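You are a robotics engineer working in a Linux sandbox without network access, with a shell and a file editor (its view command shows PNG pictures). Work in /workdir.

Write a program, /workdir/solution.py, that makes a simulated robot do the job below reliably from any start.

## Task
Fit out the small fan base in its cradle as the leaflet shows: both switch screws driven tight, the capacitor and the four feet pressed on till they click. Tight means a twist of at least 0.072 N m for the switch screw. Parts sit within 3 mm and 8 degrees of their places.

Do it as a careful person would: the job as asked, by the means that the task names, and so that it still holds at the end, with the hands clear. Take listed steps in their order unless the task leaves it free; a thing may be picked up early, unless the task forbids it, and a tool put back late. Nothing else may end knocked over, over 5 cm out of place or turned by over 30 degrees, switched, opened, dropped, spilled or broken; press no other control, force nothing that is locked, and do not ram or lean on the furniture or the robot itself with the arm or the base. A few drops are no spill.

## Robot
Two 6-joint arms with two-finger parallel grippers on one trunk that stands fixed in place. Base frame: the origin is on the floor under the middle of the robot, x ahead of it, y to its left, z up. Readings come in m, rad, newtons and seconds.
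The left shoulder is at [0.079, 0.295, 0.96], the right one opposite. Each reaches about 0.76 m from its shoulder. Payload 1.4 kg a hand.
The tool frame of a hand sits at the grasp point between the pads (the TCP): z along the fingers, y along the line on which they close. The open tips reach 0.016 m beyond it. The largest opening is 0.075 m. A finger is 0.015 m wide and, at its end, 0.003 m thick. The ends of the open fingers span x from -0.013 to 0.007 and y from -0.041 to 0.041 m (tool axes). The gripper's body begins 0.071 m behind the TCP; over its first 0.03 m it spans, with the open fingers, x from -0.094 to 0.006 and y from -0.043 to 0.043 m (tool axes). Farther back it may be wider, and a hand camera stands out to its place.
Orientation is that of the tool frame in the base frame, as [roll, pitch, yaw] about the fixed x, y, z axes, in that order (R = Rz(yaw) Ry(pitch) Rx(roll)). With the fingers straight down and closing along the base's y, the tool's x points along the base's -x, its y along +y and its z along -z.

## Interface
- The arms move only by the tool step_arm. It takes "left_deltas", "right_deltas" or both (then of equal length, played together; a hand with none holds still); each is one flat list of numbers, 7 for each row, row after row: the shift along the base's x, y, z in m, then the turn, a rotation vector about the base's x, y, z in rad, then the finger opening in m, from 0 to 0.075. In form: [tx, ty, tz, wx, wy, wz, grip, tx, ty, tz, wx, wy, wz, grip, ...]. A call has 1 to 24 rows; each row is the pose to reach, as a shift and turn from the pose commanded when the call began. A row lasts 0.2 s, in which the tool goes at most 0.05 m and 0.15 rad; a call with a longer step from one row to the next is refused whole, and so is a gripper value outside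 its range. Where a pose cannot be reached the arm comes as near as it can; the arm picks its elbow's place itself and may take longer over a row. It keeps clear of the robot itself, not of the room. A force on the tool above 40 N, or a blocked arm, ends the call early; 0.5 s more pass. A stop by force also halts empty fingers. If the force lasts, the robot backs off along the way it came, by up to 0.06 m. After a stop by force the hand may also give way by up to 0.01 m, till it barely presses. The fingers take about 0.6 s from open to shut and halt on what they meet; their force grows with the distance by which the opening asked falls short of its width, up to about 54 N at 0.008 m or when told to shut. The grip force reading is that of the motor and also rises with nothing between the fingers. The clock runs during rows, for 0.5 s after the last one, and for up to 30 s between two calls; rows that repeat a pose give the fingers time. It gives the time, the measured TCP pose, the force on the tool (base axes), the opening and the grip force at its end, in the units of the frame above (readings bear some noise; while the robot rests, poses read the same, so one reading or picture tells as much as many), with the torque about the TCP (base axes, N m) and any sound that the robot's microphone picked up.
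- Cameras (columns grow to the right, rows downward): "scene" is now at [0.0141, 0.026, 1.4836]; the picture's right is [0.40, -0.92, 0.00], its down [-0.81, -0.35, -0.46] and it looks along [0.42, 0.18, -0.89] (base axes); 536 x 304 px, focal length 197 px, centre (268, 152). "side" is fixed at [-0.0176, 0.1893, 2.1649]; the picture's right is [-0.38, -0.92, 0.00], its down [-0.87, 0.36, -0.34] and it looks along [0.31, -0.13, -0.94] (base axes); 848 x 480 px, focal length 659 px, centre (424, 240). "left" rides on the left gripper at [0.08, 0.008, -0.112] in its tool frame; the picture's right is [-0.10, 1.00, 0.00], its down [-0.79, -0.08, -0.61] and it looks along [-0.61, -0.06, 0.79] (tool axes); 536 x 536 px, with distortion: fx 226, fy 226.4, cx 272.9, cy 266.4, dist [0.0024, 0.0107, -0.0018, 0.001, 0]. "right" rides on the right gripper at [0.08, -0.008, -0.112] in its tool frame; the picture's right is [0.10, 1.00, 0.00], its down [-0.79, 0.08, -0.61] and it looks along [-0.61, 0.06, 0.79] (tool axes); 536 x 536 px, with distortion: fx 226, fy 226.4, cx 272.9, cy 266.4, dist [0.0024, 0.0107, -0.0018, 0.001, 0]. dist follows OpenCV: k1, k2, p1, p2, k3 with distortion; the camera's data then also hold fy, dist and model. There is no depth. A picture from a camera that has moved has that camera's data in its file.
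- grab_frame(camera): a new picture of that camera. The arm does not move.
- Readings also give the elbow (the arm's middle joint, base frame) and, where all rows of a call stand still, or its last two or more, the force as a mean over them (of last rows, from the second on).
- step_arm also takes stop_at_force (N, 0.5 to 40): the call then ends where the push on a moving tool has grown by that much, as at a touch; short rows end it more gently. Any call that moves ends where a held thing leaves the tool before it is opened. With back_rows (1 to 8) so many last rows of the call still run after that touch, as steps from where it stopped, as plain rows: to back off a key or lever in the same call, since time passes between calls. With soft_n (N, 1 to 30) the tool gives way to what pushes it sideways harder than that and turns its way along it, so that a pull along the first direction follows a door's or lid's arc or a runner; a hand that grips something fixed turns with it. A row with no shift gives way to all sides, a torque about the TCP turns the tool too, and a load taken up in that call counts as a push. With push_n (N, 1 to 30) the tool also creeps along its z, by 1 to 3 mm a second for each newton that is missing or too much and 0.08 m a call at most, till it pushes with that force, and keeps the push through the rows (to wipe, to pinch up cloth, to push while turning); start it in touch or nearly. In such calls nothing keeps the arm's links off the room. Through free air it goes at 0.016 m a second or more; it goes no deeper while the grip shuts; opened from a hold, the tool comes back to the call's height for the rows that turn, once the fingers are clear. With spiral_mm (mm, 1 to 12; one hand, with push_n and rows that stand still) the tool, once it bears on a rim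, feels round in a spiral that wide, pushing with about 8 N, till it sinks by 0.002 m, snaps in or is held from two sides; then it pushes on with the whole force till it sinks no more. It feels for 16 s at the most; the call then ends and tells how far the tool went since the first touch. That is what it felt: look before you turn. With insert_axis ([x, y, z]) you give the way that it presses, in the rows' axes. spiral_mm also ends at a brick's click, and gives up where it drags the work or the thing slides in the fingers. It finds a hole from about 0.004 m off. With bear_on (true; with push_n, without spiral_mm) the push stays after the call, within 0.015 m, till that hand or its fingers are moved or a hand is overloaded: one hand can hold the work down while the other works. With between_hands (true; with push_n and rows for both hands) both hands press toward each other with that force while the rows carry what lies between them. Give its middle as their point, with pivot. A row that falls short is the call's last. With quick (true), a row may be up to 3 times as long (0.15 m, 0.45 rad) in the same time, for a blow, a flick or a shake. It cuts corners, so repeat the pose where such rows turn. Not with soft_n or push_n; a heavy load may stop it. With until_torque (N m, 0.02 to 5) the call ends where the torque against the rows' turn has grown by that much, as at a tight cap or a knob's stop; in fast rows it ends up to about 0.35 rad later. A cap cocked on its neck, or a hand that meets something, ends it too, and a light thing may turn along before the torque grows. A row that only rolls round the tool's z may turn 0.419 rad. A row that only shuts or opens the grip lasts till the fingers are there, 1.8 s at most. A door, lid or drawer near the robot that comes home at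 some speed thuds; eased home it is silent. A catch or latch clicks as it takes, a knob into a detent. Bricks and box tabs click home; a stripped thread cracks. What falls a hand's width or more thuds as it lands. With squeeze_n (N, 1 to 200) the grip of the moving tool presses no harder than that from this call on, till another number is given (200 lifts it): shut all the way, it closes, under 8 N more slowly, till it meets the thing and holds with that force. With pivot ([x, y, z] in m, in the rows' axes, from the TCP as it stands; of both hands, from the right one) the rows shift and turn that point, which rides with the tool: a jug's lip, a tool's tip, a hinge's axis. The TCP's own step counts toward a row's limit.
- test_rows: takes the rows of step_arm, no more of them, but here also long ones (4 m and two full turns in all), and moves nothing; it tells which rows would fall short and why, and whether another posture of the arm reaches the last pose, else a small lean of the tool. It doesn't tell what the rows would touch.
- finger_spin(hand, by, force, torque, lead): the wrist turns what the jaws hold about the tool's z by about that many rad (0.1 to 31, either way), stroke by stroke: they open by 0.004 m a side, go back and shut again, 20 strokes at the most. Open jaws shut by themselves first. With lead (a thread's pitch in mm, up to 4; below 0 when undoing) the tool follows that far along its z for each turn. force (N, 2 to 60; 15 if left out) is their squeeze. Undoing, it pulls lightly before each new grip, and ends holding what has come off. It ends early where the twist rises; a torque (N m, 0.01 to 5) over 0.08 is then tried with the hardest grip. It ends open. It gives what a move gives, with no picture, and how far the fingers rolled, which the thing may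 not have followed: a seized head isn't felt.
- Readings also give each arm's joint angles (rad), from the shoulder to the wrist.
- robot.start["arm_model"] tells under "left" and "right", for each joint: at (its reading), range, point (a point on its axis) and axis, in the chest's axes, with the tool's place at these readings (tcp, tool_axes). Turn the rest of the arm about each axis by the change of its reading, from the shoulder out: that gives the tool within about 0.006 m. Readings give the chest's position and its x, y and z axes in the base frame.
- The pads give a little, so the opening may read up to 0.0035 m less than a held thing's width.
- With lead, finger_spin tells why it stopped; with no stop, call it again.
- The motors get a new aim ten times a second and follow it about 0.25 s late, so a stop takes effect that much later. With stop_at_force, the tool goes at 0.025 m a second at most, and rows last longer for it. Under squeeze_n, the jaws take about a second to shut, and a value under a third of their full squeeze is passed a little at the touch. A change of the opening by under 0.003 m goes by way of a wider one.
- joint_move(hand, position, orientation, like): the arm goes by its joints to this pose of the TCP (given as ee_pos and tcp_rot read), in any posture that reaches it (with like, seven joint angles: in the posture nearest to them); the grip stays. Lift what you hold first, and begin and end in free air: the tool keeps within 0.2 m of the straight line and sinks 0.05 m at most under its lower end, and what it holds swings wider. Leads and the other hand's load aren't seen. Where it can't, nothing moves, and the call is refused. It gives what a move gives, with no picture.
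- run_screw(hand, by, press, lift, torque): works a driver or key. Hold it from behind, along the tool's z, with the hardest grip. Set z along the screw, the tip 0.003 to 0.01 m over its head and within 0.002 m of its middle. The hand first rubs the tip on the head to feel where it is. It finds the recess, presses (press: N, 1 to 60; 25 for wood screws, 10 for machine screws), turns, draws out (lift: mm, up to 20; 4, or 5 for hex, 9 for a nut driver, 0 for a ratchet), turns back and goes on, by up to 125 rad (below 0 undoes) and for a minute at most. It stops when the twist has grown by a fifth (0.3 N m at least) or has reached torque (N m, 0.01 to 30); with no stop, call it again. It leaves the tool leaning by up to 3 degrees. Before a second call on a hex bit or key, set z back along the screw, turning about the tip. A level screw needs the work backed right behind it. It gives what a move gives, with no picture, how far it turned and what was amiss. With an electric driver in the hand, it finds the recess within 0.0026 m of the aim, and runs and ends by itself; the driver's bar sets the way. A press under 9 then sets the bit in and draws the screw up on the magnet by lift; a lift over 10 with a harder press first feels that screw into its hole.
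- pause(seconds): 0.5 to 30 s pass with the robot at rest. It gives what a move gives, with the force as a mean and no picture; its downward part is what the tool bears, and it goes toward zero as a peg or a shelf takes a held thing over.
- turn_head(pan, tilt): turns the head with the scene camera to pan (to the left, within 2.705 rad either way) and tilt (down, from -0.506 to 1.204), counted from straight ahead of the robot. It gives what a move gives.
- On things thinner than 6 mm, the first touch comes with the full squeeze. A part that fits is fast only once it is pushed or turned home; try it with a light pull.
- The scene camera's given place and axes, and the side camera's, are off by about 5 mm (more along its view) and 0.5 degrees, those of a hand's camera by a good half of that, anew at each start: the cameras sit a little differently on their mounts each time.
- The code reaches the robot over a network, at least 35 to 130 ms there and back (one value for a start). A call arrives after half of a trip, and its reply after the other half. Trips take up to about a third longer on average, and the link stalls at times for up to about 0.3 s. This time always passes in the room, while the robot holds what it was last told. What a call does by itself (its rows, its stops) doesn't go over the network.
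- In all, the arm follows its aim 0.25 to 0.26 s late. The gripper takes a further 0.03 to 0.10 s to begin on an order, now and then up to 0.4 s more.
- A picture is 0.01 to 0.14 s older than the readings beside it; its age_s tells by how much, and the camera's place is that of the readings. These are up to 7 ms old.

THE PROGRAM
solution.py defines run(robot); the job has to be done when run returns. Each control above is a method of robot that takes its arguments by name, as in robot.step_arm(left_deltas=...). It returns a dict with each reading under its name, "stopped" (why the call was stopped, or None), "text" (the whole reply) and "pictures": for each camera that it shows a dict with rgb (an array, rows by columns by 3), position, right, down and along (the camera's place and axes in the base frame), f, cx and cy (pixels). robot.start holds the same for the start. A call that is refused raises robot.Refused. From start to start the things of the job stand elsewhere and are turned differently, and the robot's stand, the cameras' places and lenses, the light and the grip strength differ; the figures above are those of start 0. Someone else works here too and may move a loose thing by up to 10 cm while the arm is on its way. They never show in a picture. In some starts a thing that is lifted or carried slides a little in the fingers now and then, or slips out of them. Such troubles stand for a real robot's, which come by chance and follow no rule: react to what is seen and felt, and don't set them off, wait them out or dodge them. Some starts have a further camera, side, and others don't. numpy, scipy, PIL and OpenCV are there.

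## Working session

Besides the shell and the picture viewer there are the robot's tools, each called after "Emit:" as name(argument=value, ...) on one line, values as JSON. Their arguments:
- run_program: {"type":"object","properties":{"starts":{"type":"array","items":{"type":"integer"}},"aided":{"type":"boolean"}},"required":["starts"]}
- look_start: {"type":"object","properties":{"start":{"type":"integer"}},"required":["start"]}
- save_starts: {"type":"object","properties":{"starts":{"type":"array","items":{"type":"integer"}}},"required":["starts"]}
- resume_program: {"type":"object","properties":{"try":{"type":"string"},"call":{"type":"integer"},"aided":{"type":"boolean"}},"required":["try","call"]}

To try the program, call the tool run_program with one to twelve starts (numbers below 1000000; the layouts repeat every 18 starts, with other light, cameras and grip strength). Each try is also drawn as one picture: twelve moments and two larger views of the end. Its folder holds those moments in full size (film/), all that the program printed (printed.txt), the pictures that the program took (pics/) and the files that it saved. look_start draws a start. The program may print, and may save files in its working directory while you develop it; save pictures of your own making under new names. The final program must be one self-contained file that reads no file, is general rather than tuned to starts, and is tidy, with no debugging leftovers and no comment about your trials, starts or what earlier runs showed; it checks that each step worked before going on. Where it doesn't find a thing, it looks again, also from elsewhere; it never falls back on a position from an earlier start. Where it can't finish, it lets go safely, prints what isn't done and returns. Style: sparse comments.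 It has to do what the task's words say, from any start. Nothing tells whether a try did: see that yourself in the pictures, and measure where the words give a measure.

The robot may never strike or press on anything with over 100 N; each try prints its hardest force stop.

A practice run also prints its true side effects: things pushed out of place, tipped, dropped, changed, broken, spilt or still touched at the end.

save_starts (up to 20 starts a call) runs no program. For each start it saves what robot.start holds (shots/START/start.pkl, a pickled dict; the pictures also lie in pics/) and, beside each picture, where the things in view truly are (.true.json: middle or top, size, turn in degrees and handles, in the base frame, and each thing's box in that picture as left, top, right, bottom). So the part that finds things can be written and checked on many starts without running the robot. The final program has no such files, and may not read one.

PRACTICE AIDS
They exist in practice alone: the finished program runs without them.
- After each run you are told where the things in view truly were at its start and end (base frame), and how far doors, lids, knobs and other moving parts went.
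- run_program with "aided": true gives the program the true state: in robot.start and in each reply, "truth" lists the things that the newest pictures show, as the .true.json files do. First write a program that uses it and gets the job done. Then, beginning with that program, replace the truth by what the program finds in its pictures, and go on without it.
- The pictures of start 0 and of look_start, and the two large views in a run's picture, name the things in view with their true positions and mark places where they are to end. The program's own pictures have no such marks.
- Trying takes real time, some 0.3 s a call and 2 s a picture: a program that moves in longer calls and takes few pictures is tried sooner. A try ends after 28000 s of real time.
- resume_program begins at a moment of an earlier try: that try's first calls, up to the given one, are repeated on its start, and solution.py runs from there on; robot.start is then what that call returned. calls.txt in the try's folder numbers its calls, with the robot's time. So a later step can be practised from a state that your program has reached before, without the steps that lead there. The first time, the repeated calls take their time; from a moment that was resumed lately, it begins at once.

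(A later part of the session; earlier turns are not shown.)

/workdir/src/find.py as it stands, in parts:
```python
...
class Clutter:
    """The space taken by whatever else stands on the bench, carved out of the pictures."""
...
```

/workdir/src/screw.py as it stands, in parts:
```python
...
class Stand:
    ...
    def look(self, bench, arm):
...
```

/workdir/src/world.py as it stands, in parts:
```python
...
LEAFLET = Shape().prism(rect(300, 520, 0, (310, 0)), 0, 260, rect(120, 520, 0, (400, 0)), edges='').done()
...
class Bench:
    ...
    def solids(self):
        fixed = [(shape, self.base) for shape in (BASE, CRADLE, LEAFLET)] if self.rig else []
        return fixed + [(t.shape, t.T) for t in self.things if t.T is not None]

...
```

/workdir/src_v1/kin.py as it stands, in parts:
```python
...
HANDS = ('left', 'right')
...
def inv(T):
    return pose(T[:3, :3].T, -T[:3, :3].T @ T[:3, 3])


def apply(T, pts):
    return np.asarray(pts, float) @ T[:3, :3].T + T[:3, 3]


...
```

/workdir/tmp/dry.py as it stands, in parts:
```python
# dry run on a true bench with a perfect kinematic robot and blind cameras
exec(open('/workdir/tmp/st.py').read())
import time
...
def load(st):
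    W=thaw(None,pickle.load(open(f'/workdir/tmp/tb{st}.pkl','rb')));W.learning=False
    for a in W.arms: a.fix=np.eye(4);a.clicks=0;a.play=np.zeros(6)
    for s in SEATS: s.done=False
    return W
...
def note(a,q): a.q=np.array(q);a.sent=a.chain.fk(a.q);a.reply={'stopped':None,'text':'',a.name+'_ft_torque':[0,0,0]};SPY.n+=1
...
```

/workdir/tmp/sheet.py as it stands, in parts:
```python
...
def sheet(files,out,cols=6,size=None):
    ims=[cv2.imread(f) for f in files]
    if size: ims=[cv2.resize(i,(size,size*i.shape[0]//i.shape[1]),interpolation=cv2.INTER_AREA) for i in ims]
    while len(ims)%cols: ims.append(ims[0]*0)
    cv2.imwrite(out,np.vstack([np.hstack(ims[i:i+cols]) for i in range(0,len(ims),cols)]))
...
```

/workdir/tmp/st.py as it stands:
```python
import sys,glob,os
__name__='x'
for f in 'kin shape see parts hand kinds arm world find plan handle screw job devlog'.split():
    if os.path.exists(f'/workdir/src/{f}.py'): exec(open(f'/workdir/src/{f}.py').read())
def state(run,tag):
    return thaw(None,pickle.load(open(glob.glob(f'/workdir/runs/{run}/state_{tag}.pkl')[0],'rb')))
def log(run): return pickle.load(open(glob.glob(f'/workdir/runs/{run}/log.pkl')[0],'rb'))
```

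```bash
cd /workdir && sed -n 47,75p runs/027_start24/log.txt | cut -c1-170; echo ...; sed -n 208,232p runs/027_start24/log.txt | cut -c1-170; grep -n "IN \|check" runs/027_start24/log.txt | cut -c1-170
cat > tmp/top.py <<'EOF'
exec(open('/workdir/tmp/st.py').read())
def top(W,title=''):
    k=0.9;im=np.full((int(620*k),int(1000*k),3),255,np.uint8)
    def px(p): 
        p=np.atleast_2d(p)*1e3;return np.c_[(440-p[:,1])*k,(300-p[:,0])*k].astype(np.int32)
    if W.clutter is not None:
        solid=W.clutter.field<0;h=(solid*np.arange(1,21)).max(2)
        for i,j in np.argwhere(h>0):
            p=px(np.array([i,j,0])*0.005+Clutter.LOW)[0];cv2.circle(im,tuple(int(x) for x in p),2,(255-h[i,j]*25,0,h[i,j]*25) if 0 else (int(255-h[i,j]*24),128,int(h[i,j]*25)),-1)
    for shape,T in W.solids():
        if shape is LEAFLET: continue
        cv2.polylines(im,[cv2.convexHull(px(apply(inv(W.base)@T,shape.hull)))],True,(0,0,0),1)
    for t in W.things:
        if t.T is not None: cv2.putText(im,t.name[:3]+str(t.rest or ''),tuple(int(x) for x in px(apply(inv(W.base),t.at))[0]+(8,0)),0,0.4,(0,120,0),1)
    for a in W.arms: cv2.circle(im,tuple(int(x) for x in px(apply(inv(W.base),a.root))[0]),6,(0,0,255),2)
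    cv2.putText(im,title,(5,20),0,0.6,(0,0,255),2)
    return im
if len(sys.argv)>1:
    ims=[top(state(r,'survey'),r) for r in sys.argv[1:]]
    ims+=[ims[0]*0]*(len(ims)%2)
    cv2.imwrite('tmp/top.png',np.vstack([np.hstack(ims[i:i+2]) for i in range(0,len(ims),2)]))
EOF
python tmp/top.py 027_start{5,10,20,24}
```

```text
155 234s gauge share 1.00 was 1.00 n 29 moved 0.4 base 0.63 [ -0.4   0.    1.3   0.6 -31.    0.1]
157 238s gauge share 1.00 was 0.93 n 29 moved 0.6 base 0.91 [-0.1  0.1  0.1 -0.5 18.2 -0.1]
175 250s  aim 0.9 n 8 q2 1.08 [ 1.2 -0.  15.5] aside [0. 0.]
177 252s  dip [ 6.6 34.8  5. ] xyz [-2.6 -0.2  5.6] base 0.91 TRUE [0, -10, 8] tilt 3
179 254s  shaken [-6.   6.   5.2] xyz [-2.7 -0.3  5.9] base 0.90 TRUE [-1, -10, 8] tilt 1
181 257s  shaken [-3.4  7.2  2.9] xyz [-2.8 -0.3  6. ] base 0.89 TRUE [-1, -10, 8] tilt 1
183 260s  shaken [-0.4  9.7  2.3] xyz [-3.  -0.3  6. ] base 0.90 TRUE [-1, -10, 8] tilt 1
184 260s  stuck [-0.5 10.   2.2] xyz [-3.  -0.3  5.9] base 0.90 TRUE [-1, -10, 8] tilt 1
190 264s  aim 0.7 n 2 q2 1.11 [ 1.   0.3 15. ] aside [0. 0.]
192 266s  dip [ 5.7 21.1  0.7] xyz [-2.6  0.1  5.8] base 0.89 TRUE [-1, -10, 8] tilt 2
194 268s  shaken [ 0.2 10.7  0.3] xyz [-2.7  0.   5.8] base 0.90 TRUE [-1, -10, 8] tilt 1
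196 271s  shaken [ 1.5  8.  -0.6] xyz [-2.8 -0.   5.9] base 0.90 TRUE [-1, -10, 8] tilt 1
198 274s  shaken [ 6.7  8.1 -4. ] xyz [-2.9  0.   5.9] base 0.89 TRUE [-1, -10, 8] tilt 1
199 274s  stuck [ 6.8  8.1 -3.9] xyz [-2.9 -0.   5.9] base 0.89 TRUE [-1, -10, 8] tilt 1
201 275s  aim 0.5 n 0 q2 1.10 [ 1.3  0.3 15. ] aside [-0.  0.]
203 277s  dip [12.1 21.1 -5.2] xyz [-2.4  0.1  5.8] base 0.90 TRUE [-1, -10, 8] tilt 2
205 280s  shaken [ 1.3 -0.8 -3. ] xyz [-2.4 -0.1  5.9] base 0.90 TRUE [-1, -10, 8] tilt 1
207 282s  shaken [-0.7 -1.4 -1.4] xyz [-2.6 -0.1  5.9] base 0.90 TRUE [-1, -10, 8] tilt 1
209 285s  shaken [ 1.5  3.3 -1.6] xyz [-2.7 -0.1  5.9] base 0.90 TRUE [-2, -10, 8] tilt 1
210 285s  stuck [ 1.4  3.3 -1.5] xyz [-2.7 -0.1  5.9] base 0.90 TRUE [-2, -10, 8] tilt 1
220 292s  aim 1.0 n 4 q2 1.12 [ 1.7 -0.3 14. ] aside [ 0.35 -0.35]
222 294s  dip [ 3.9 13.6 -0.7] xyz [-1.4 -0.4  5.8] base 0.88 TRUE [0, -10, 8] tilt 1
224 296s  shaken [-1.3  2.1 -0.9] xyz [-1.5 -0.5  5.9] base 0.88 TRUE [0, -10, 8] tilt 1
226 299s  shaken [ 3.8  5.2 -1.7] xyz [-1.6 -0.5  6. ] base 0.88 TRUE [0, -11, 8] tilt 1
228 302s  shaken [ 0.1 -0.7 -1.7] xyz [-1.7 -0.6  6. ] base 0.89 TRUE [-1, -11, 8] tilt 1
229 302s  stuck [-0.  -0.5 -1.7] xyz [-1.7 -0.5  5.9] base 0.89 TRUE [-1, -11, 8] tilt 1
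235 306s  aim 0.7 n 2 q2 1.10 [ 0.7  1.  14.3] aside [-0.27  0.65]
237 308s  dip [ 12.   20.9 -16.4] xyz [-2.6  0.9  5.8] base 0.89 TRUE [-1, -9, 8] tilt 2
239 310s  shaken [-4.6 -1.8 -8.9] xyz [-2.7  0.8  6. ] base 0.89 TRUE [-2, -9, 8] tilt 0
...
628 665s move foot left cost 1.2 tilt [23.9 24. ] None 0.0
630 670s confirm foot share 0.45 presence 0.85 base 0.98 [-4.8  1.1  0. ]
636 676s take foot left q2 1.06 slack 24 room 8 off 1.0 n 1 [ -0.2   0.4   0.7 -18.4 -17.6  -4.9] gap 18.2 of 20.0 share 0.45 base 0.92
638 678s gauge share 0.56 was 0.46 n 34 moved 0.5 base 0.98 [-0.3 -0.2  0.   5.3 25.8  2.4]
640 680s gauge share 1.00 was 0.54 n 34 moved 7.6 base 0.96 [  1.5  -0.1   7.7   2.3 -79.7   0.3]
644 684s  aim 0.8 n 1 q2 1.59 [ 0.8 -1.3 15.8] aside [0. 0.]
646 685s  dip [-18.9  -5.4   3.4] xyz [-2.4  1.4  3.9] base 0.98 TRUE [-3, -8, 10] tilt 3
647 687s  push 6 [-4.7 -0.9 -0.3] 0
648 688s  push 10 [-5.2 -0.4 -2. ] 0
649 689s  push 14 [-5.6 -0.4 -3.1] 0
650 690s  push 18 [-6.1 -1.7 -4.3] 0
651 691s  push 22 [-7.2 -1.  -6.4] 0
652 691s  no click [-29.3  -1.   -3.8] xyz [-3.5  0.3  2. ] base 0.91 TRUE [-5, -10, 8] tilt 3
662 699s  aim 0.5 n 4 q2 1.61 [ 0.9 -1.  15.4] aside [0. 0.]
664 700s  dip [-14.2  11.2  -1.4] xyz [-2.   1.5  4.7] base 0.98 TRUE [-4, -8, 10] tilt 3
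665 702s  push 6 [-4.3 -0.5 -0.1] 0
666 703s  push 10 [-4.9 -0.8 -1.5] 0
667 704s  push 14 [-5.2 -1.2 -2.9] 0
668 705s  push 18 [-5.7 -1.5 -3.9] 0
669 706s  push 22 [-7.3 -0.5 -6.2] 0
670 706s  no click [-20.6   0.8  -2.6] xyz [-3.3  0.9  2. ] base 0.91 TRUE [-5, -9, 8] tilt 3
682 716s  aim 0.9 n 5 q2 1.62 [ 0.8 -1.3 15.5] aside [-0.  0.]
684 717s  dip [-13.   14.5 -11.8] xyz [-2.  1.  5.] base 0.98 TRUE [-3, -9, 12] tilt 3
685 718s  push 6 [-4.5 -0.4 -0.3] 0
686 720s  push 10 [-4.9 -0.9 -1.8] 0
27:91 161s IN foot attempt 0
28:95 166s check foot share 0.97 n 60 base 0.96 [ -0.2   0.1   1.5  -7.3 -13.9   0. ] TRUE [2, -11, -1] tilt 0
40:140 214s IN foot attempt 0
41:144 218s check foot share 0.70 n 60 base 0.88 [ 0.1  0.1  0.5 -3.9 14.4 -0. ] TRUE [-1, -13, -1] tilt 0
204:624 661s IN foot attempt 10
205:628 665s check foot share 0.73 n 60 base 0.98 [ 0.   0.2  0.5 -1.7 -3.8 -0. ] TRUE [1, -10, -1] tilt 0
363:1007 1016s IN foot attempt 3
364:1011 1020s check foot share 0.83 n 60 base 0.98 [-0.2 -0.   1.2 -2.6 -3.8  0. ] TRUE [-3, -9, -1] tilt 0
```

View /workdir/tmp/top.png

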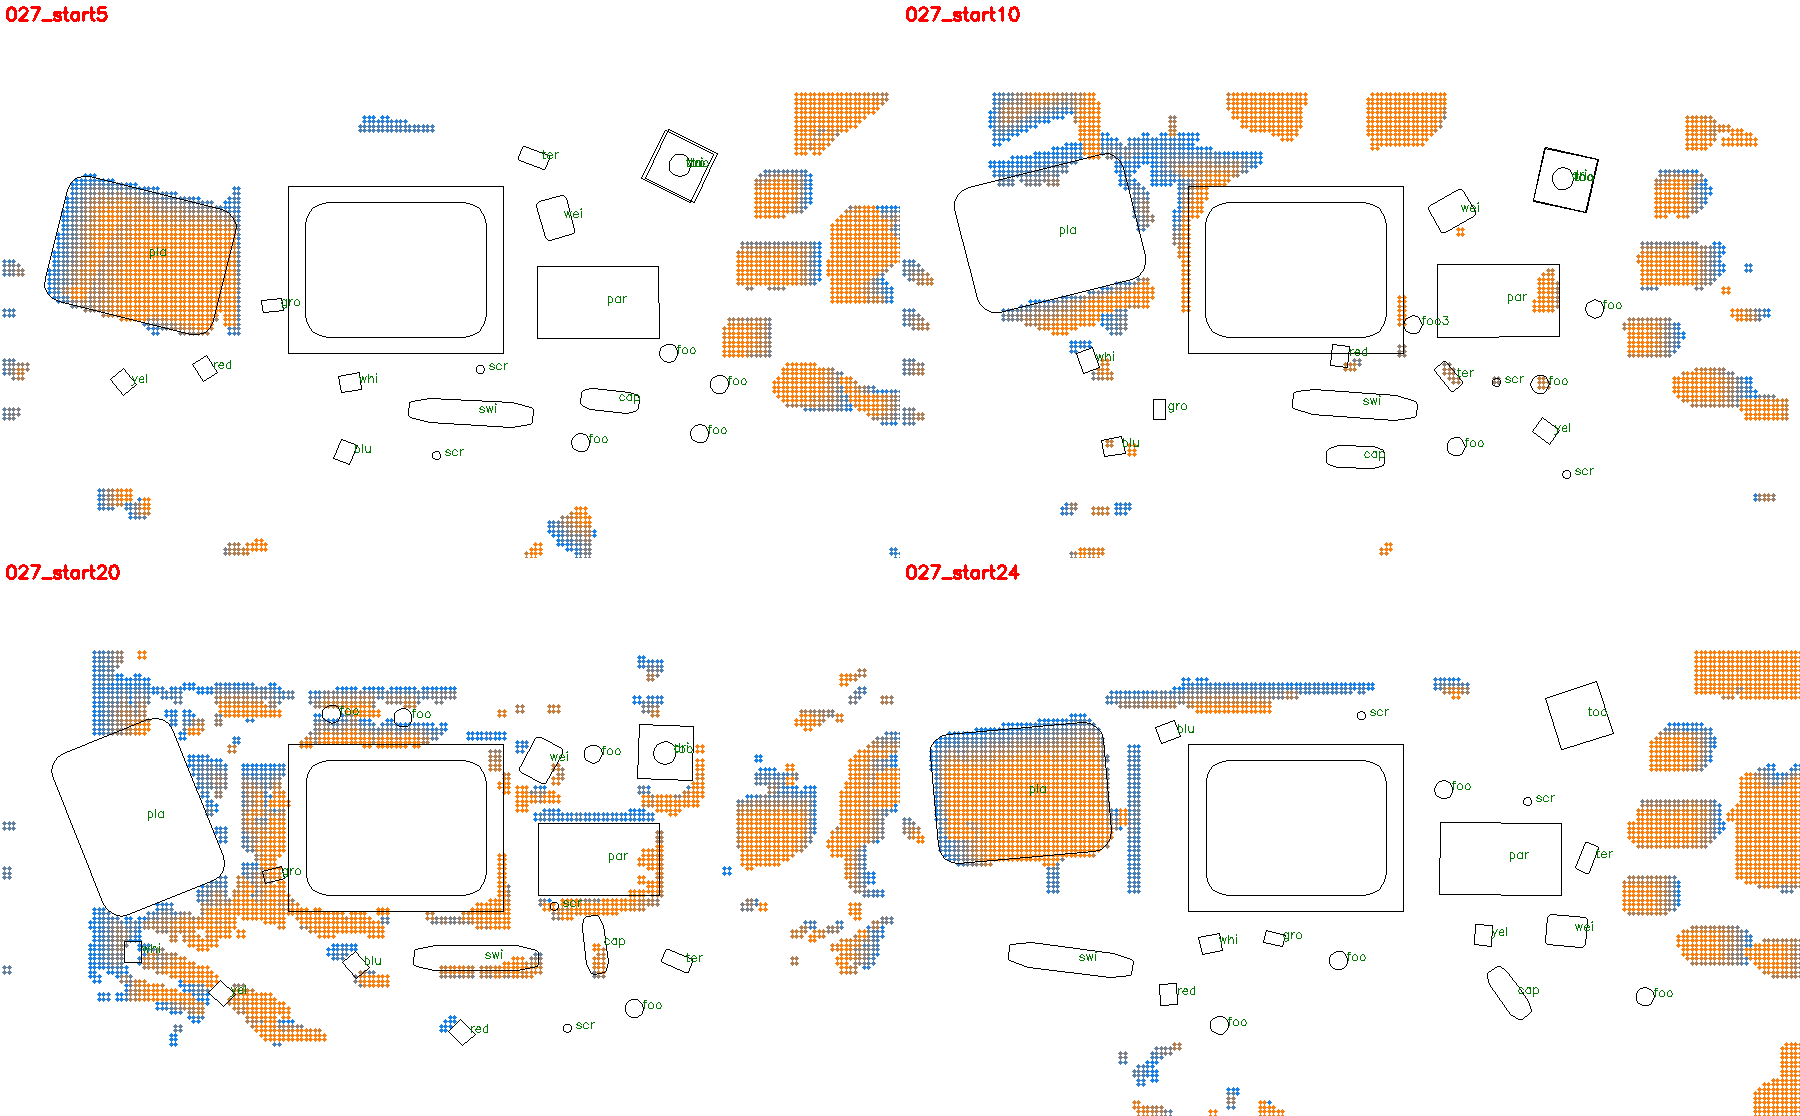

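```bash
cd /workdir && ls shots | tr '\n' ' '; python - <<'EOF'
import json,glob,numpy as np,math,collections
known=('key','switch','weight','terminal','grommet','plate','screw','capacitor','foot','fan base')
for st in range(18):
    L={}
    for f in glob.glob(f'shots/{st}/pics/*.true.json'):
        d=json.load(open(f));d=d if isinstance(d,list) else d.get('things',d)
        for t in d:
            c=t.get('centre') or t.get('top')
            if c: L[(t['name'],round(c[0],2),round(c[1],2))]=t
    b=[t for t in L.values() if t['name']=='small fan base']
    if not b: print(st,'no base');continue
    b=b[0];a=math.radians(b['yaw']+90);R=np.array([[math.cos(a),math.sin(a)],[-math.sin(a),math.cos(a)]])
    print(st,'; '.join('%s %s h%d'%(t['name'],(R@(np.array((t.get('centre') or t.get('top'))[:2])-b['centre'][:2])*1e3).round().astype(int).tolist(),t['size'][2]*1e3 if 'size' in t else -1) for t in L.values() if (not any(k in t['name'] for k in known) or 'rest' in t['name']) and 'block' not in t['name'])[:520])
EOF
python tmp/pv.py 2>&1 | tail -1; cat tmp/pv.py
```

```text
0 1 10 11 12 13 14 15 16 17 2 3 4 5 6 7 8 9 0 no base
1 no base
2 
3 no base
4 no base
5 no base
6 
7 no base
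8 no base
9 no base
10 no base
11 no base
12 no base
13 no base
14 no base
15 no base
16 no base
17 no base
exec(open('tmp/st.py').read())
import json
def views(run,W,first=0,last=10**9):
    """(call number, view, truth) for every hand picture of a run"""
    L=log(run);files=sorted(glob.glob(f'/workdir/runs/{run}/pics/*.png'),key=lambda f:int(f.split('/')[-1].split('_')[0]))
    G=[(i,c) for i,c in enumerate(L['calls']) if c[0]=='grab_frame'];files=files[len(files)-len(G):]
    n0=len(open(glob.glob(f'/workdir/runs/{run}/calls.txt')[0]).read().strip().split('\n'))-len(L['calls'])
    for f,(i,c) in zip(files,G):
        cam=c[1]['camera']
        if cam not in HANDS or not first<=n0+i+1<=last: continue
        r=next((L['calls'][k][2] for k in range(i,-1,-1) if cam+'_joint angles' in L['calls'][k][2]),L['start'])
        d=dict(c[2]['pictures'][cam]);d['rgb']=cv2.imread(f)[...,::-1].copy();v=View(d)
        arm=W.arms[HANDS.index(cam)];arm.note(r);v.arm,v.q,v.play,v.gap=arm,arm.q,np.zeros(6),arm.gap;arm.aim_view(v)
        yield n0+i+1,v,c[2].get('truth')
```

```bash
cd /workdir && ls shots/0/pics; head -c 900 shots/0/pics/*side.true.json; python - <<'EOF'
import json,glob,collections
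C=collections.Counter()
for f in glob.glob('shots/*/pics/*.true.json'):
    d=json.load(open(f));d=d if isinstance(d,list) else d.get('things',d)
    for t in d: C[t['name'],tuple(t.keys())]+=1
for k,v in C.items(): print(k,v)
EOF
cat > tmp/pv.py <<'EOF'
exec(open('/workdir/tmp/st.py').read())
import json
def views(run,W,first=0,last=10**9):
    """(call number, view, truth) for every hand picture of a run"""
    L=log(run);files=sorted(glob.glob(f'/workdir/runs/{run}/pics/*.png'),key=lambda f:int(f.split('/')[-1].split('_')[0]))
    G=[(i,c) for i,c in enumerate(L['calls']) if c[0]=='grab_frame'];files=files[len(files)-len(G):]
    n0=len(open(glob.glob(f'/workdir/runs/{run}/calls.txt')[0]).read().strip().split('\n'))-len(L['calls'])
    class Cam:
        def grab_frame(s,camera): return {'pictures':{camera:s.d}}
    W.robot=Cam()
    for f,(i,c) in zip(files,G):
        cam=c[1]['camera']
        if cam not in HANDS or not first<=n0+i+1<=last: continue
        r=next((L['calls'][k][2] for k in range(i,-1,-1) if cam+'_joint angles' in L['calls'][k][2]),L['start'])
        W.robot.d=dict(c[2]['pictures'][cam],rgb=cv2.imread(f)[...,::-1].copy())
        for a in W.arms: a.note(r);a.play=np.zeros(6);a.fix=np.eye(4)
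        yield n0+i+1,W.look(W.arms[HANDS.index(cam)]),c[2].get('truth')
class Quiet:
    n=0;t=0;truth=None;log=sys.stdout
SPY=Quiet()
EOF
cat > tmp/v1.py <<'EOF'
exec(open('/workdir/tmp/pv.py').read())
ims=[]
for r,ks in (('027_start20',(4,5,6,7)),('027_start10',(4,5,6,7)),('027_start24',(4,5,6,7))):
    W=state(r,'survey');V=[v for _,v,_ in views(r,W,0,30)]
    ims.append(np.hstack([V[k].rgb[::-1,::-1,::-1] for k in ks]))
cv2.imwrite('tmp/v.png',cv2.resize(np.vstack(ims),None,fx=0.85,fy=0.85,interpolation=cv2.INTER_AREA))
EOF
python tmp/v1.py
```

```text
000_left.json
000_left.png
000_left.true.json
000_right.json
000_right.png
000_right.true.json
000_scene.json
000_scene.png
000_scene.true.json
000_side.json
000_side.png
000_side.true.json
{"time_s": 0.0, "things": [{"name": "red piano key", "centre": [0.424, 0.286, 0.753], "size": [0.019, 0.023, 0.026], "yaw": 80.0, "tilt": 0, "foot_top_z": [0.74, 0.766]}, {"name": "white piano key", "centre": [0.444, 0.33, 0.753], "size": [0.019, 0.023, 0.026], "yaw": -173.0, "tilt": 0, "foot_top_z": [0.74, 0.766], "box": [277, 292, 290, 305]}, {"name": "yellow piano key", "centre": [0.444, -0.005, 0.753], "size": [0.019, 0.023, 0.026], "yaw": 131.0, "tilt": 0, "foot_top_z": [0.74, 0.766], "box": [417, 238, 430, 250]}, {"name": "blue piano key", "centre": [0.397, 0.219, 0.753], "size": [0.019, 0.023, 0.026], "yaw": 142.0, "tilt": 0, "foot_top_z": [0.74, 0.766], "box": [331, 294, 344, 305]}, {"name": "piano switch", "centre": [0.426, 0.114, 0.751], "size": [0.138, 0.028, 0.022], "yaw": -80.0, "tilt": 0, "foot_top_z": [0.74, 0.761], "box": [360, 253, 406, 287]}, {"name": "ballast weight", ('red piano key', ('name', 'centre', 'size', 'yaw', 'tilt', 'foot_top_z', 'box')) 51
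('white piano key', ('name', 'centre', 'size', 'yaw', 'tilt', 'foot_top_z', 'box')) 60
('yellow piano key', ('name', 'centre', 'size', 'yaw', 'tilt', 'foot_top_z', 'box')) 57
('blue piano key', ('name', 'centre', 'size', 'yaw', 'tilt', 'foot_top_z', 'box')) 55
('piano switch', ('name', 'centre', 'size', 'yaw', 'tilt', 'foot_top_z', 'box')) 71
('ballast weight', ('name', 'centre', 'size', 'yaw', 'tilt', 'foot_top_z', 'box')) 56
('terminal block', ('name', 'centre', 'size', 'yaw', 'tilt', 'foot_top_z', 'box')) 59
('cord grommet', ('name', 'centre', 'size', 'yaw', 'tilt', 'foot_top_z', 'box')) 50
('vented base plate', ('name', 'centre', 'size', 'yaw', 'tilt', 'foot_top_z', 'box')) 66
('switch screw', ('name', 'centre', 'size', 'yaw', 'tilt', 'foot_top_z')) 70
('run capacitor', ('name', 'centre', 'size', 'yaw', 'tilt', 'foot_top_z', 'box')) 66
('push-in foot', ('name', 'centre', 'size', 'yaw', 'tilt', 'foot_top_z', 'box')) 190
('push-in foot', ('name', 'centre', 'size', 'yaw', 'tilt', 'foot_top_z')) 98
('cord grommet', ('name', 'centre', 'size', 'yaw', 'tilt', 'foot_top_z')) 22
('switch screw', ('name', 'centre', 'size', 'yaw', 'tilt', 'foot_top_z', 'box')) 54
('red piano key', ('name', 'centre', 'size', 'yaw', 'tilt', 'foot_top_z')) 21
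('yellow piano key', ('name', 'centre', 'size', 'yaw', 'tilt', 'foot_top_z')) 15
('blue piano key', ('name', 'centre', 'size', 'yaw', 'tilt', 'foot_top_z')) 17
('ballast weight', ('name', 'centre', 'size', 'yaw', 'tilt', 'foot_top_z')) 16
('terminal block', ('name', 'centre', 'size', 'yaw', 'tilt', 'foot_top_z')) 13
('vented base plate', ('name', 'centre', 'size', 'yaw', 'tilt', 'foot_top_z')) 6
('run capacitor', ('name', 'centre', 'size', 'yaw', 'tilt', 'foot_top_z')) 6
('plate rest', ('name', 'centre', 'size', 'yaw', 'tilt', 'foot_top_z', 'box')) 3
('white piano key', ('name', 'centre', 'size', 'yaw', 'tilt', 'foot_top_z')) 12
('piano switch', ('name', 'centre', 'size', 'yaw', 'tilt', 'foot_top_z')) 1
('plate rest', ('name', 'centre', 'size', 'yaw', 'tilt', 'foot_top_z')) 1
('small fan base', ('name', 'centre', 'size', 'yaw', 'tilt', 'foot_top_z', 'box')) 8
('parts block', ('name', 'centre', 'size', 'yaw', 'tilt', 'foot_top_z', 'box')) 7
('parts block', ('name', 'centre', 'size', 'yaw', 'tilt', 'foot_top_z')) 1
```

View /workdir/tmp/v.png

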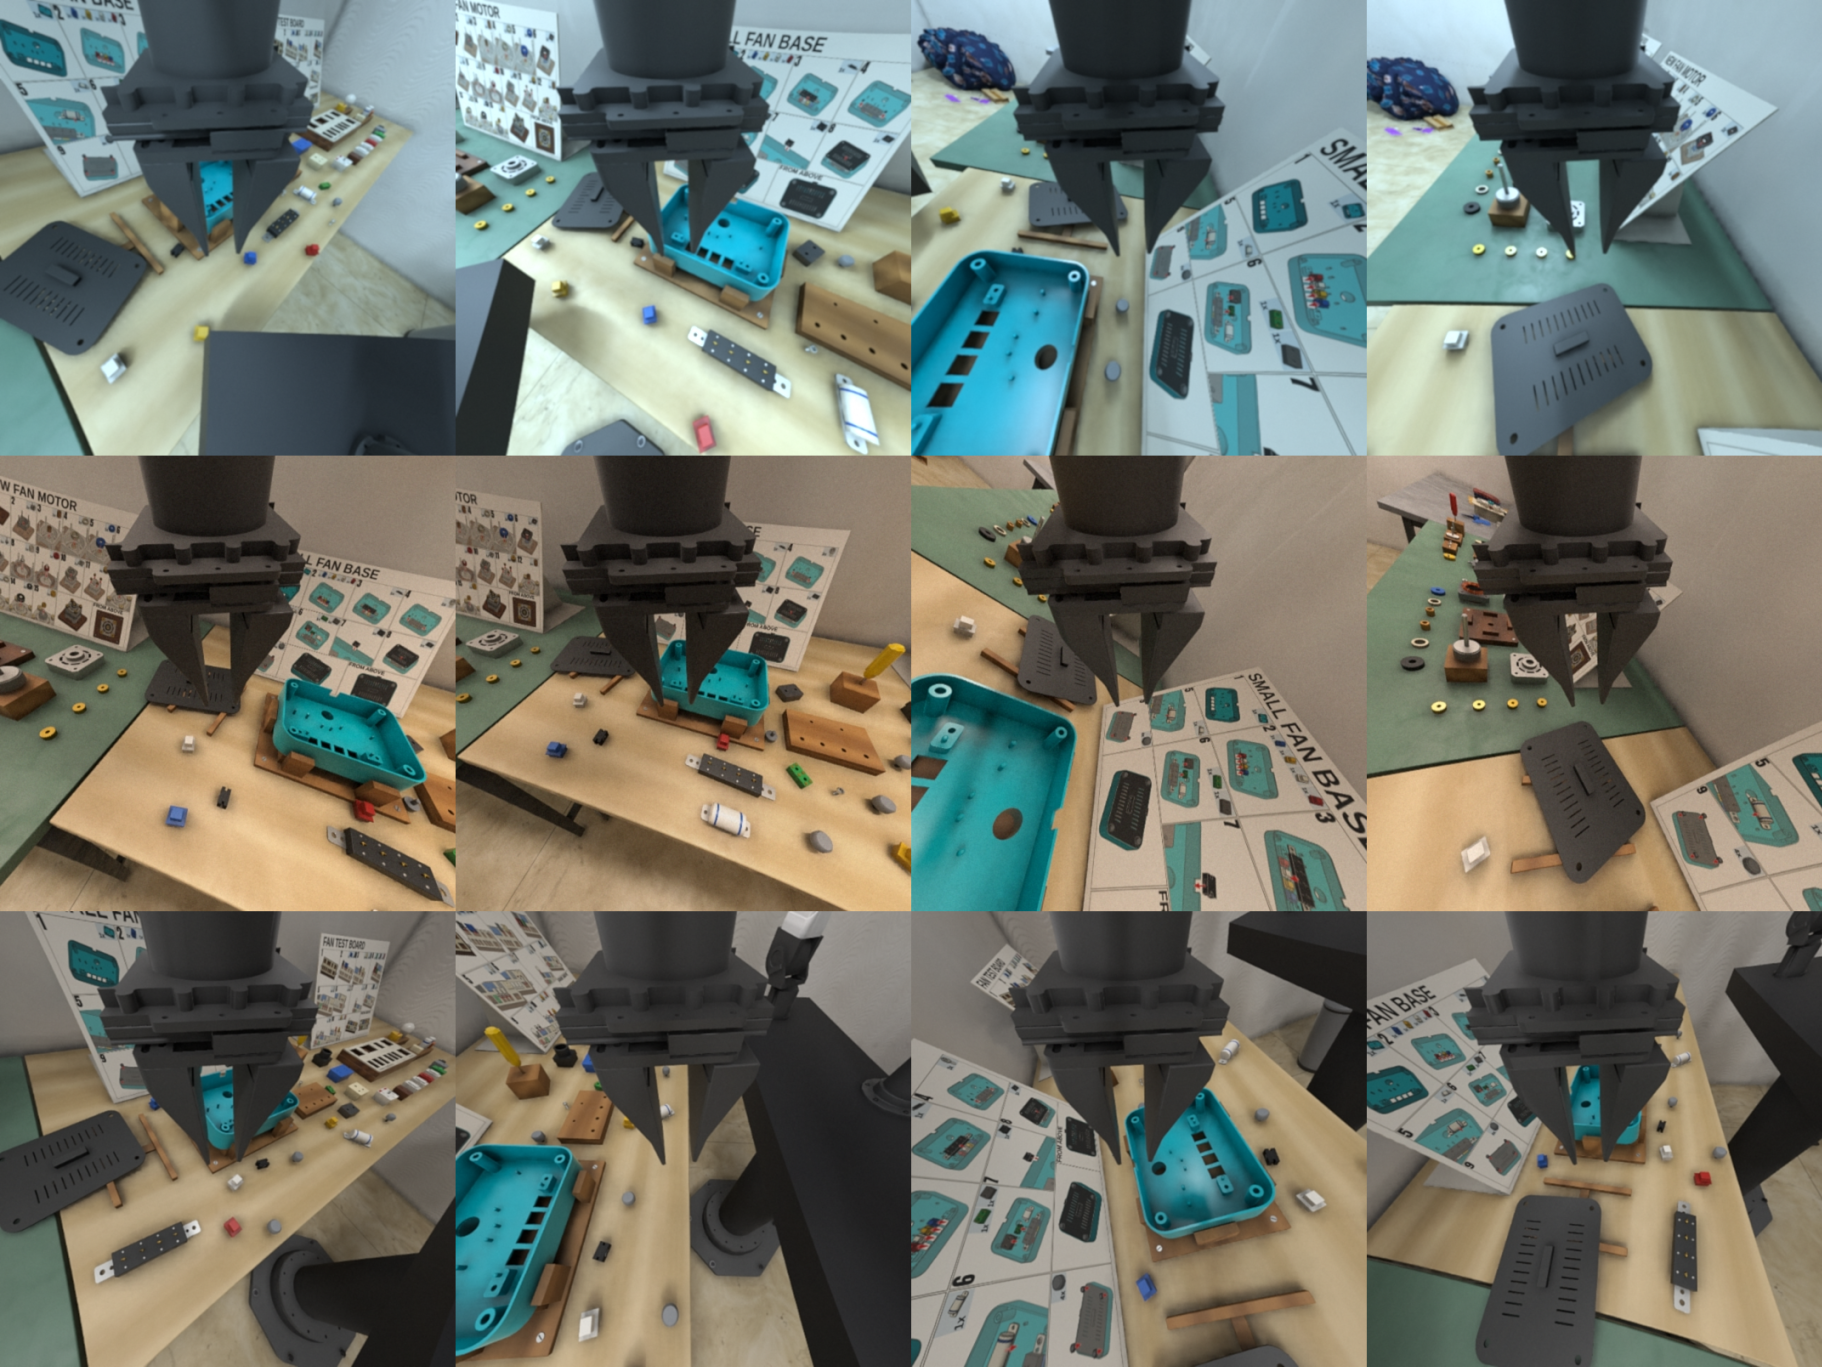

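```bash
cd /workdir && cat tmp/sheet.py; python - <<'EOF'
import cv2,numpy as np,glob
F=[f'runs/027_start24/dbg_{n:04d}_0.jpg' for n in (630,636,638,640,71,79)]+[f'runs/027_start32/dbg_{n:04d}_0.jpg' for n in (101,113,115,117,121,175)]+[f'runs/027_start6/dbg_{n:04d}_0.jpg' for n in (98,109,111,114,214,237)]+[f'runs/027_start10/dbg_{n:04d}_0.jpg' for n in (81,)]+[f'runs/027_start20/dbg_{n:04d}_0.jpg' for n in (67,91,120)]+[f'runs/027_start5/dbg_{n:04d}_0.jpg' for n in (610,622)]
I=[cv2.imread(f) for f in F];I=[i if i is not None else np.zeros((300,300,3),np.uint8) for i in I]
cv2.imwrite('tmp/sheet.png',np.vstack([np.hstack(I[k:k+6]) for k in range(0,24,6)]))
EOF
```

```text
import sys,glob,cv2,numpy as np
def sheet(files,out,cols=6,size=None):
    ims=[cv2.imread(f) for f in files]
    if size: ims=[cv2.resize(i,(size,size*i.shape[0]//i.shape[1]),interpolation=cv2.INTER_AREA) for i in ims]
    while len(ims)%cols: ims.append(ims[0]*0)
    cv2.imwrite(out,np.vstack([np.hstack(ims[i:i+cols]) for i in range(0,len(ims),cols)]))
if __name__=='__main__':
    run,a,b=sys.argv[1],int(sys.argv[2]),int(sys.argv[3])
    F=[f for f in sorted(glob.glob('runs/%s/dbg_*.jpg'%run)) if a<=int(f.split('dbg_')[1][:4])<=b]
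    sheet(F,'tmp/sheet.png',int(sys.argv[4]) if len(sys.argv)>4 else 4)
```

View /workdir/tmp/sheet.png

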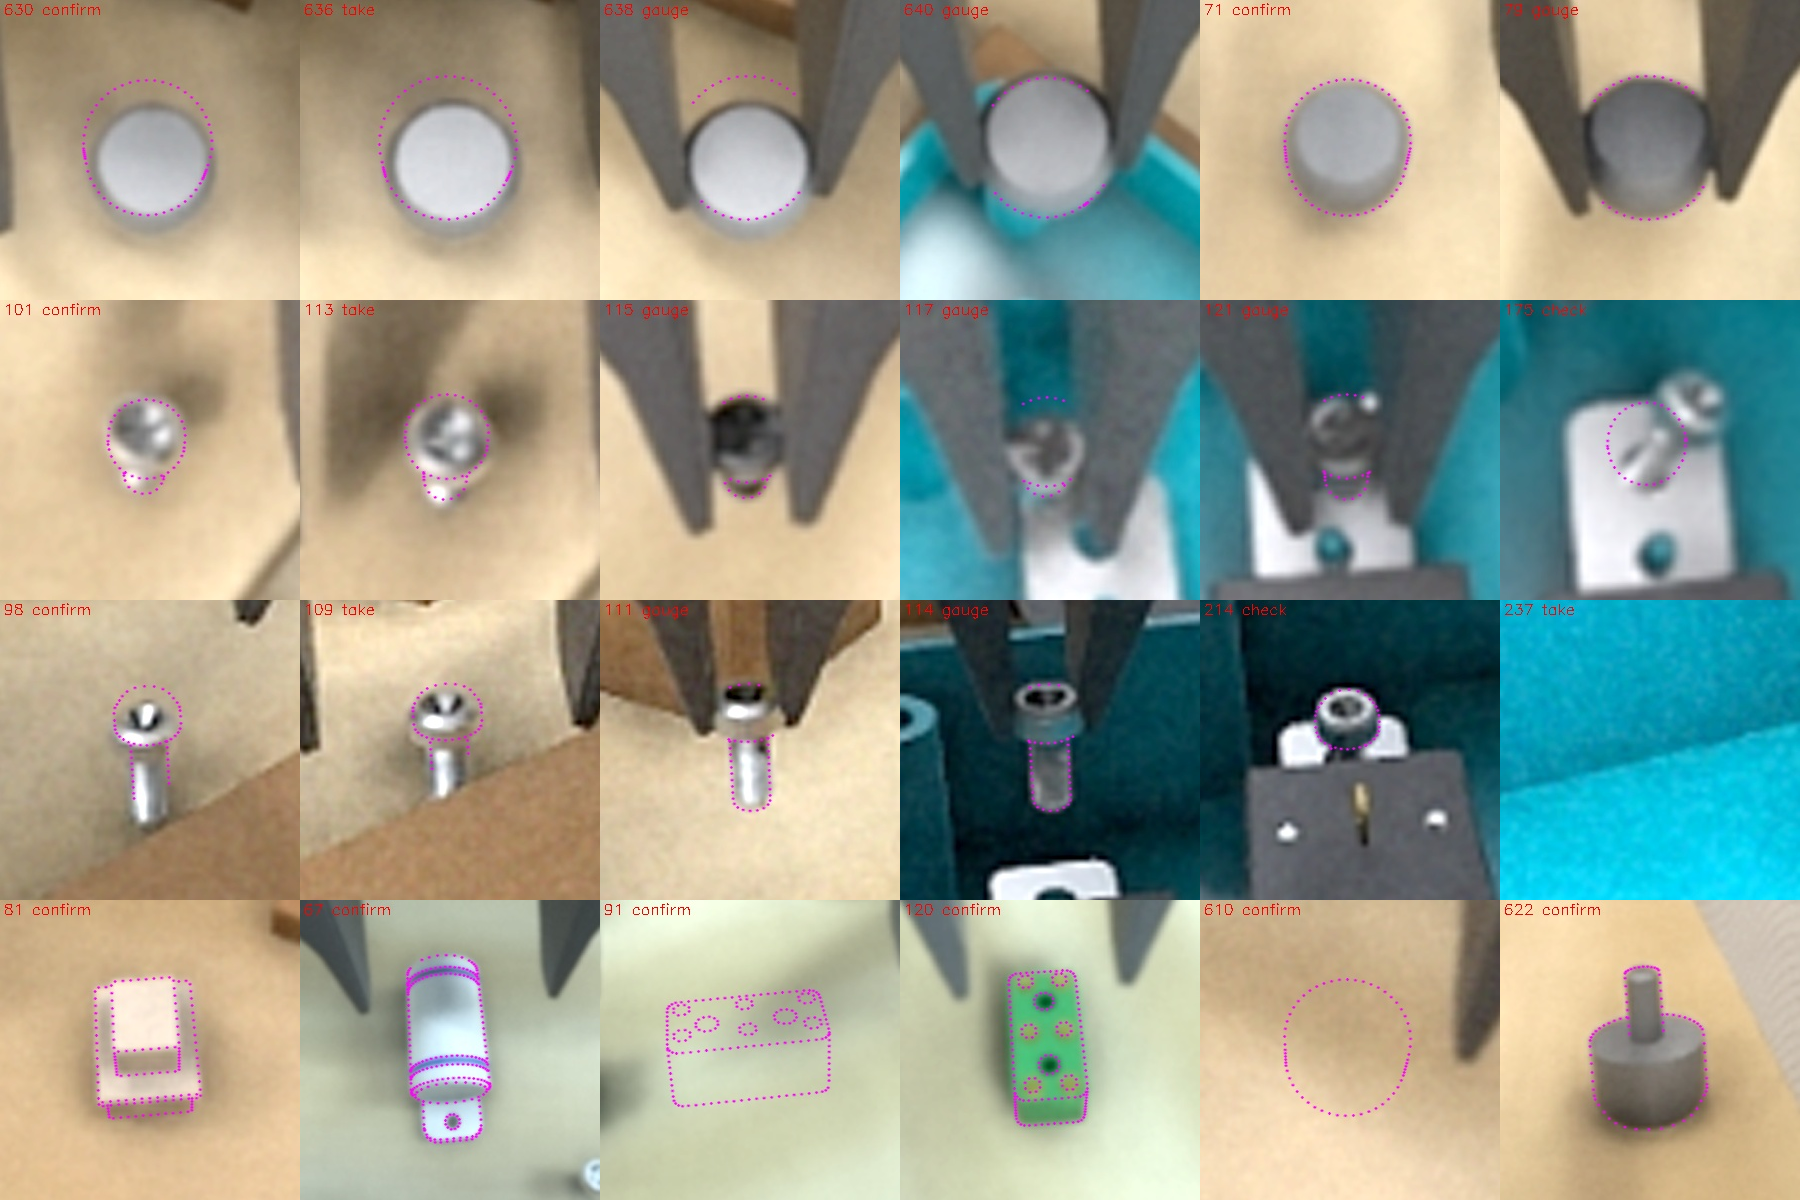

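```bash
cd /workdir && grep -h "" /dev/null; for r in runs/027_start*; do grep -H "gauge\|DROP\|!!" $r/log.txt | awk '{for(i=1;i<=NF;i++) if($i=="moved" && $(i+1)>1.4) print; if ($0 ~ /DROP|thud|stopp|left the|slip/) print}' | cut -c6-190; done | head -50; sed -n 1,12p runs/027_start9/log.txt | cut -c1-300; grep -B6 -A2 EXC runs/027_start27/log.txt | cut -c1-250 | head -40; sed -n 50,53p runs/027_start20/log.txt | cut -c1-250
```

```text
027_start2/log.txt:71 128s gauge share 0.60 was 0.58 n 84 moved 6.5 base 0.99 [   4.     0.1    3.7    0.  -155.7   -9.3]
027_start2/log.txt:84 138s gauge share 0.59 was 0.33 n 63 moved 4.1 base 0.96 [  0.2   0.   -0.6  -1.4 -79.9   0.8]
027_start2/log.txt:325 366s gauge share 0.71 was 0.24 n 75 moved 2.5 base 0.00 [-0.4 -0.1 -2.9  0.9 36.9  3.6]
027_start2/log.txt:407 464s gauge share 0.79 was 0.55 n 78 moved 2.4 base 0.94 [-0.5  0.   0.1 -4.3 69.8 -0.2]
027_start2/log.txt:419 473s gauge share 0.92 was 0.44 n 61 moved 1.6 base 0.92 [  0.9  -0.1  -0.4  -1.4 -93.2   6.1]
027_start20/log.txt:152 246s gauge share 0.87 was 0.23 n 134 moved 3.1 base 0.00 [-2.4  0.1  0.8  0.5 10.1 -3.4]
027_start24/log.txt:640 680s gauge share 1.00 was 0.54 n 34 moved 7.6 base 0.96 [  1.5  -0.1   7.7   2.3 -79.7   0.3]
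027_start27/log.txt:117 175s gauge share 0.89 was 0.56 n 18 moved 3.3 base 0.00 [  1.   -0.2   2.9   9.1 -21.6   1.9]
027_start27/log.txt:119 179s gauge share 0.81 was 0.50 n 31 moved 9.6 base 0.99 [ -1.1  -0.7   4.3  28.6 207.5   8.7]
027_start27/log.txt:121 181s gauge share 0.72 was 0.40 n 36 moved 3.7 base 1.00 [ 0.2  0.1  2.5 -7.3 40.7  1.5]
027_start27/log.txt:123 183s gauge share 0.60 was 0.19 n 42 moved 4.3 base 1.00 [ -0.3   0.4   2.6 -26.   55.9   2.4]
027_start27/log.txt:125 184s gauge share 0.48 was 0.21 n 33 moved 4.7 base 0.99 [ -0.5  -0.1  -2.8   4.9 -46.9  -0.6]
027_start27/log.txt:127 186s gauge share 0.60 was 0.16 n 42 moved 3.9 base 0.99 [  0.1   0.5   2.9 -34.6  18.    1.4]
027_start27/log.txt:129 187s gauge share 0.54 was 0.24 n 48 moved 3.8 base 0.98 [  0.1   0.2   2.1 -17.5  44.3  -0.2]
027_start27/log.txt:135 191s gauge share 0.51 was 0.24 n 43 moved 2.6 base 0.97 [-0.2 -0.2  0.1 23.  42.7 -4.5]
027_start27/log.txt:137 192s gauge share 0.45 was 0.18 n 42 moved 3.0 base 0.97 [  0.4   0.1   2.1 -11.7  19.8   1.2]
027_start32/log.txt:115 188s gauge share 0.90 was 0.21 n 20 moved 1.6 base 0.00 [  0.8  -0.2   1.6   7.9 -45.3   1.7]
027_start32/log.txt:117 194s gauge share 0.47 was 0.30 n 19 moved 3.7 base 1.00 [  0.   -0.   -1.7   1.3 -66.1  -0.3]
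027_start32/log.txt:121 197s gauge share 0.85 was 0.47 n 26 moved 3.6 base 0.99 [ -1.2  -0.2   1.3  -0.8 119.7   1. ]
027_start32/log.txt:171 246s gauge share 0.83 was 0.42 n 12 moved 3.4 base 1.00 [ 0.1  0.1  3.2 -0.3 23.   0.1]
027_start32/log.txt:215 298s gauge share 0.94 was 0.47 n 18 moved 1.9 base 0.00 [   1.6    0.2    2.6   -0.1 -111.7   -0. ]
027_start5/log.txt:311 359s   !! step_arm heard: thud, thud
027_start5/log.txt:320 375s gauge share 0.90 was 0.41 n 60 moved 1.6 base 0.00 [ 0.5 -0.4  0.3 -7.4 26.5  6.7]
027_start6/log.txt:111 188s gauge share 0.97 was 0.74 n 40 moved 2.2 base 0.00 [  1.2  -0.1   1.2   1.8 -27.6  -1.1]
027_start6/log.txt:239 316s gauge share 0.92 was 0.67 n 37 moved 2.0 base 0.92 [  0.6   0.   -0.1  -5.2 -95.    3. ]
027_start6/log.txt:264 340s gauge share 0.72 was 0.46 n 29 moved 8.4 base 0.83 [  -1.8    0.5   -3.7  -16.5 -110.8    7.4]
027_start6/log.txt:329 393s gauge share 0.63 was 0.38 n 27 moved 6.3 base 0.86 [ 1.8  0.1  4.4 -2.9 20.4  0.3]
027_start6/log.txt:331 395s gauge share 0.86 was 0.57 n 36 moved 2.2 base 0.87 [-0.6 -0.4 -0.7 21.9 64.4 -8.4]
027_start6/log.txt:494 568s gauge share 0.68 was 0.52 n 25 moved 1.6 base 0.98 [ -0.2   0.   -0.2  -5.6 -45.4  12.4]
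39 76s search [('terminal', 0, 7.7), ('foot', 0, 6.8), ('screw', 0, 5.7), ('screw', 0, 4.6), ('yellow key', 0, 4.3), ('driver', 0, 0.9)] missing ['plate']
39 76s search [('terminal', 0, 7.7), ('foot', 0, 6.8), ('screw', 0, 5.7), ('screw', 0, 4.6), ('yellow key', 0, 4.3), ('driver', 0, 0.9)] missing ['plate']
42 91s search [('terminal', 0, 8.3), ('foot', 0, 6.8), ('yellow key', 0, 6.0), ('screw', 0, 5.7), ('screw', 0, 5.0), ('driver', 0, 0.9)] missing ['plate']
48 100s EXC the left arm does not get where it is sent
145 200s STEP 5 real 83 s
145 200s CHECKPOINT 5
145 200s move screw left cost 0.6 tilt [12. 12.] None 0.0
147 204s confirm screw share 0.60 presence 0.80 base 0.92 [ 1.4 -0.6 -0.1]
153 209s take screw left q2 1.13 slack 24 room 12 off 0.9 n 1 [ 0.4 -0.1  0.7  4.2 10.6 -0.9] gap 7.7 of 9.0 share 0.82 base 0.92
155 211s gauge share 0.94 was 0.94 n 18 moved 0.6 base 0.93 [  0.3  -0.1   0.5   7.3 -36.7   1.7]
155 211s EXC no free way for the left arm
155 211s EXC no free way for the left arm
117 216s move terminal left cost 1.0 tilt [0.31 0.  ] None 0.0
120 223s confirm terminal share 0.87 presence 0.69 base 0.00 [-1.5 -2.9  0.4]
150 244s take terminal left q2 0.96 slack 9 room 1 off 1.0 n 10 [ 1.   1.  -0.2 -0.4  7.4  0.2] gap 14.7 of 15.9 share 0.30 base 0.00
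152 246s gauge share 0.87 was 0.23 n 134 moved 3.1 base 0.00 [-2.4  0.1  0.8  0.5 10.1 -3.4]
```

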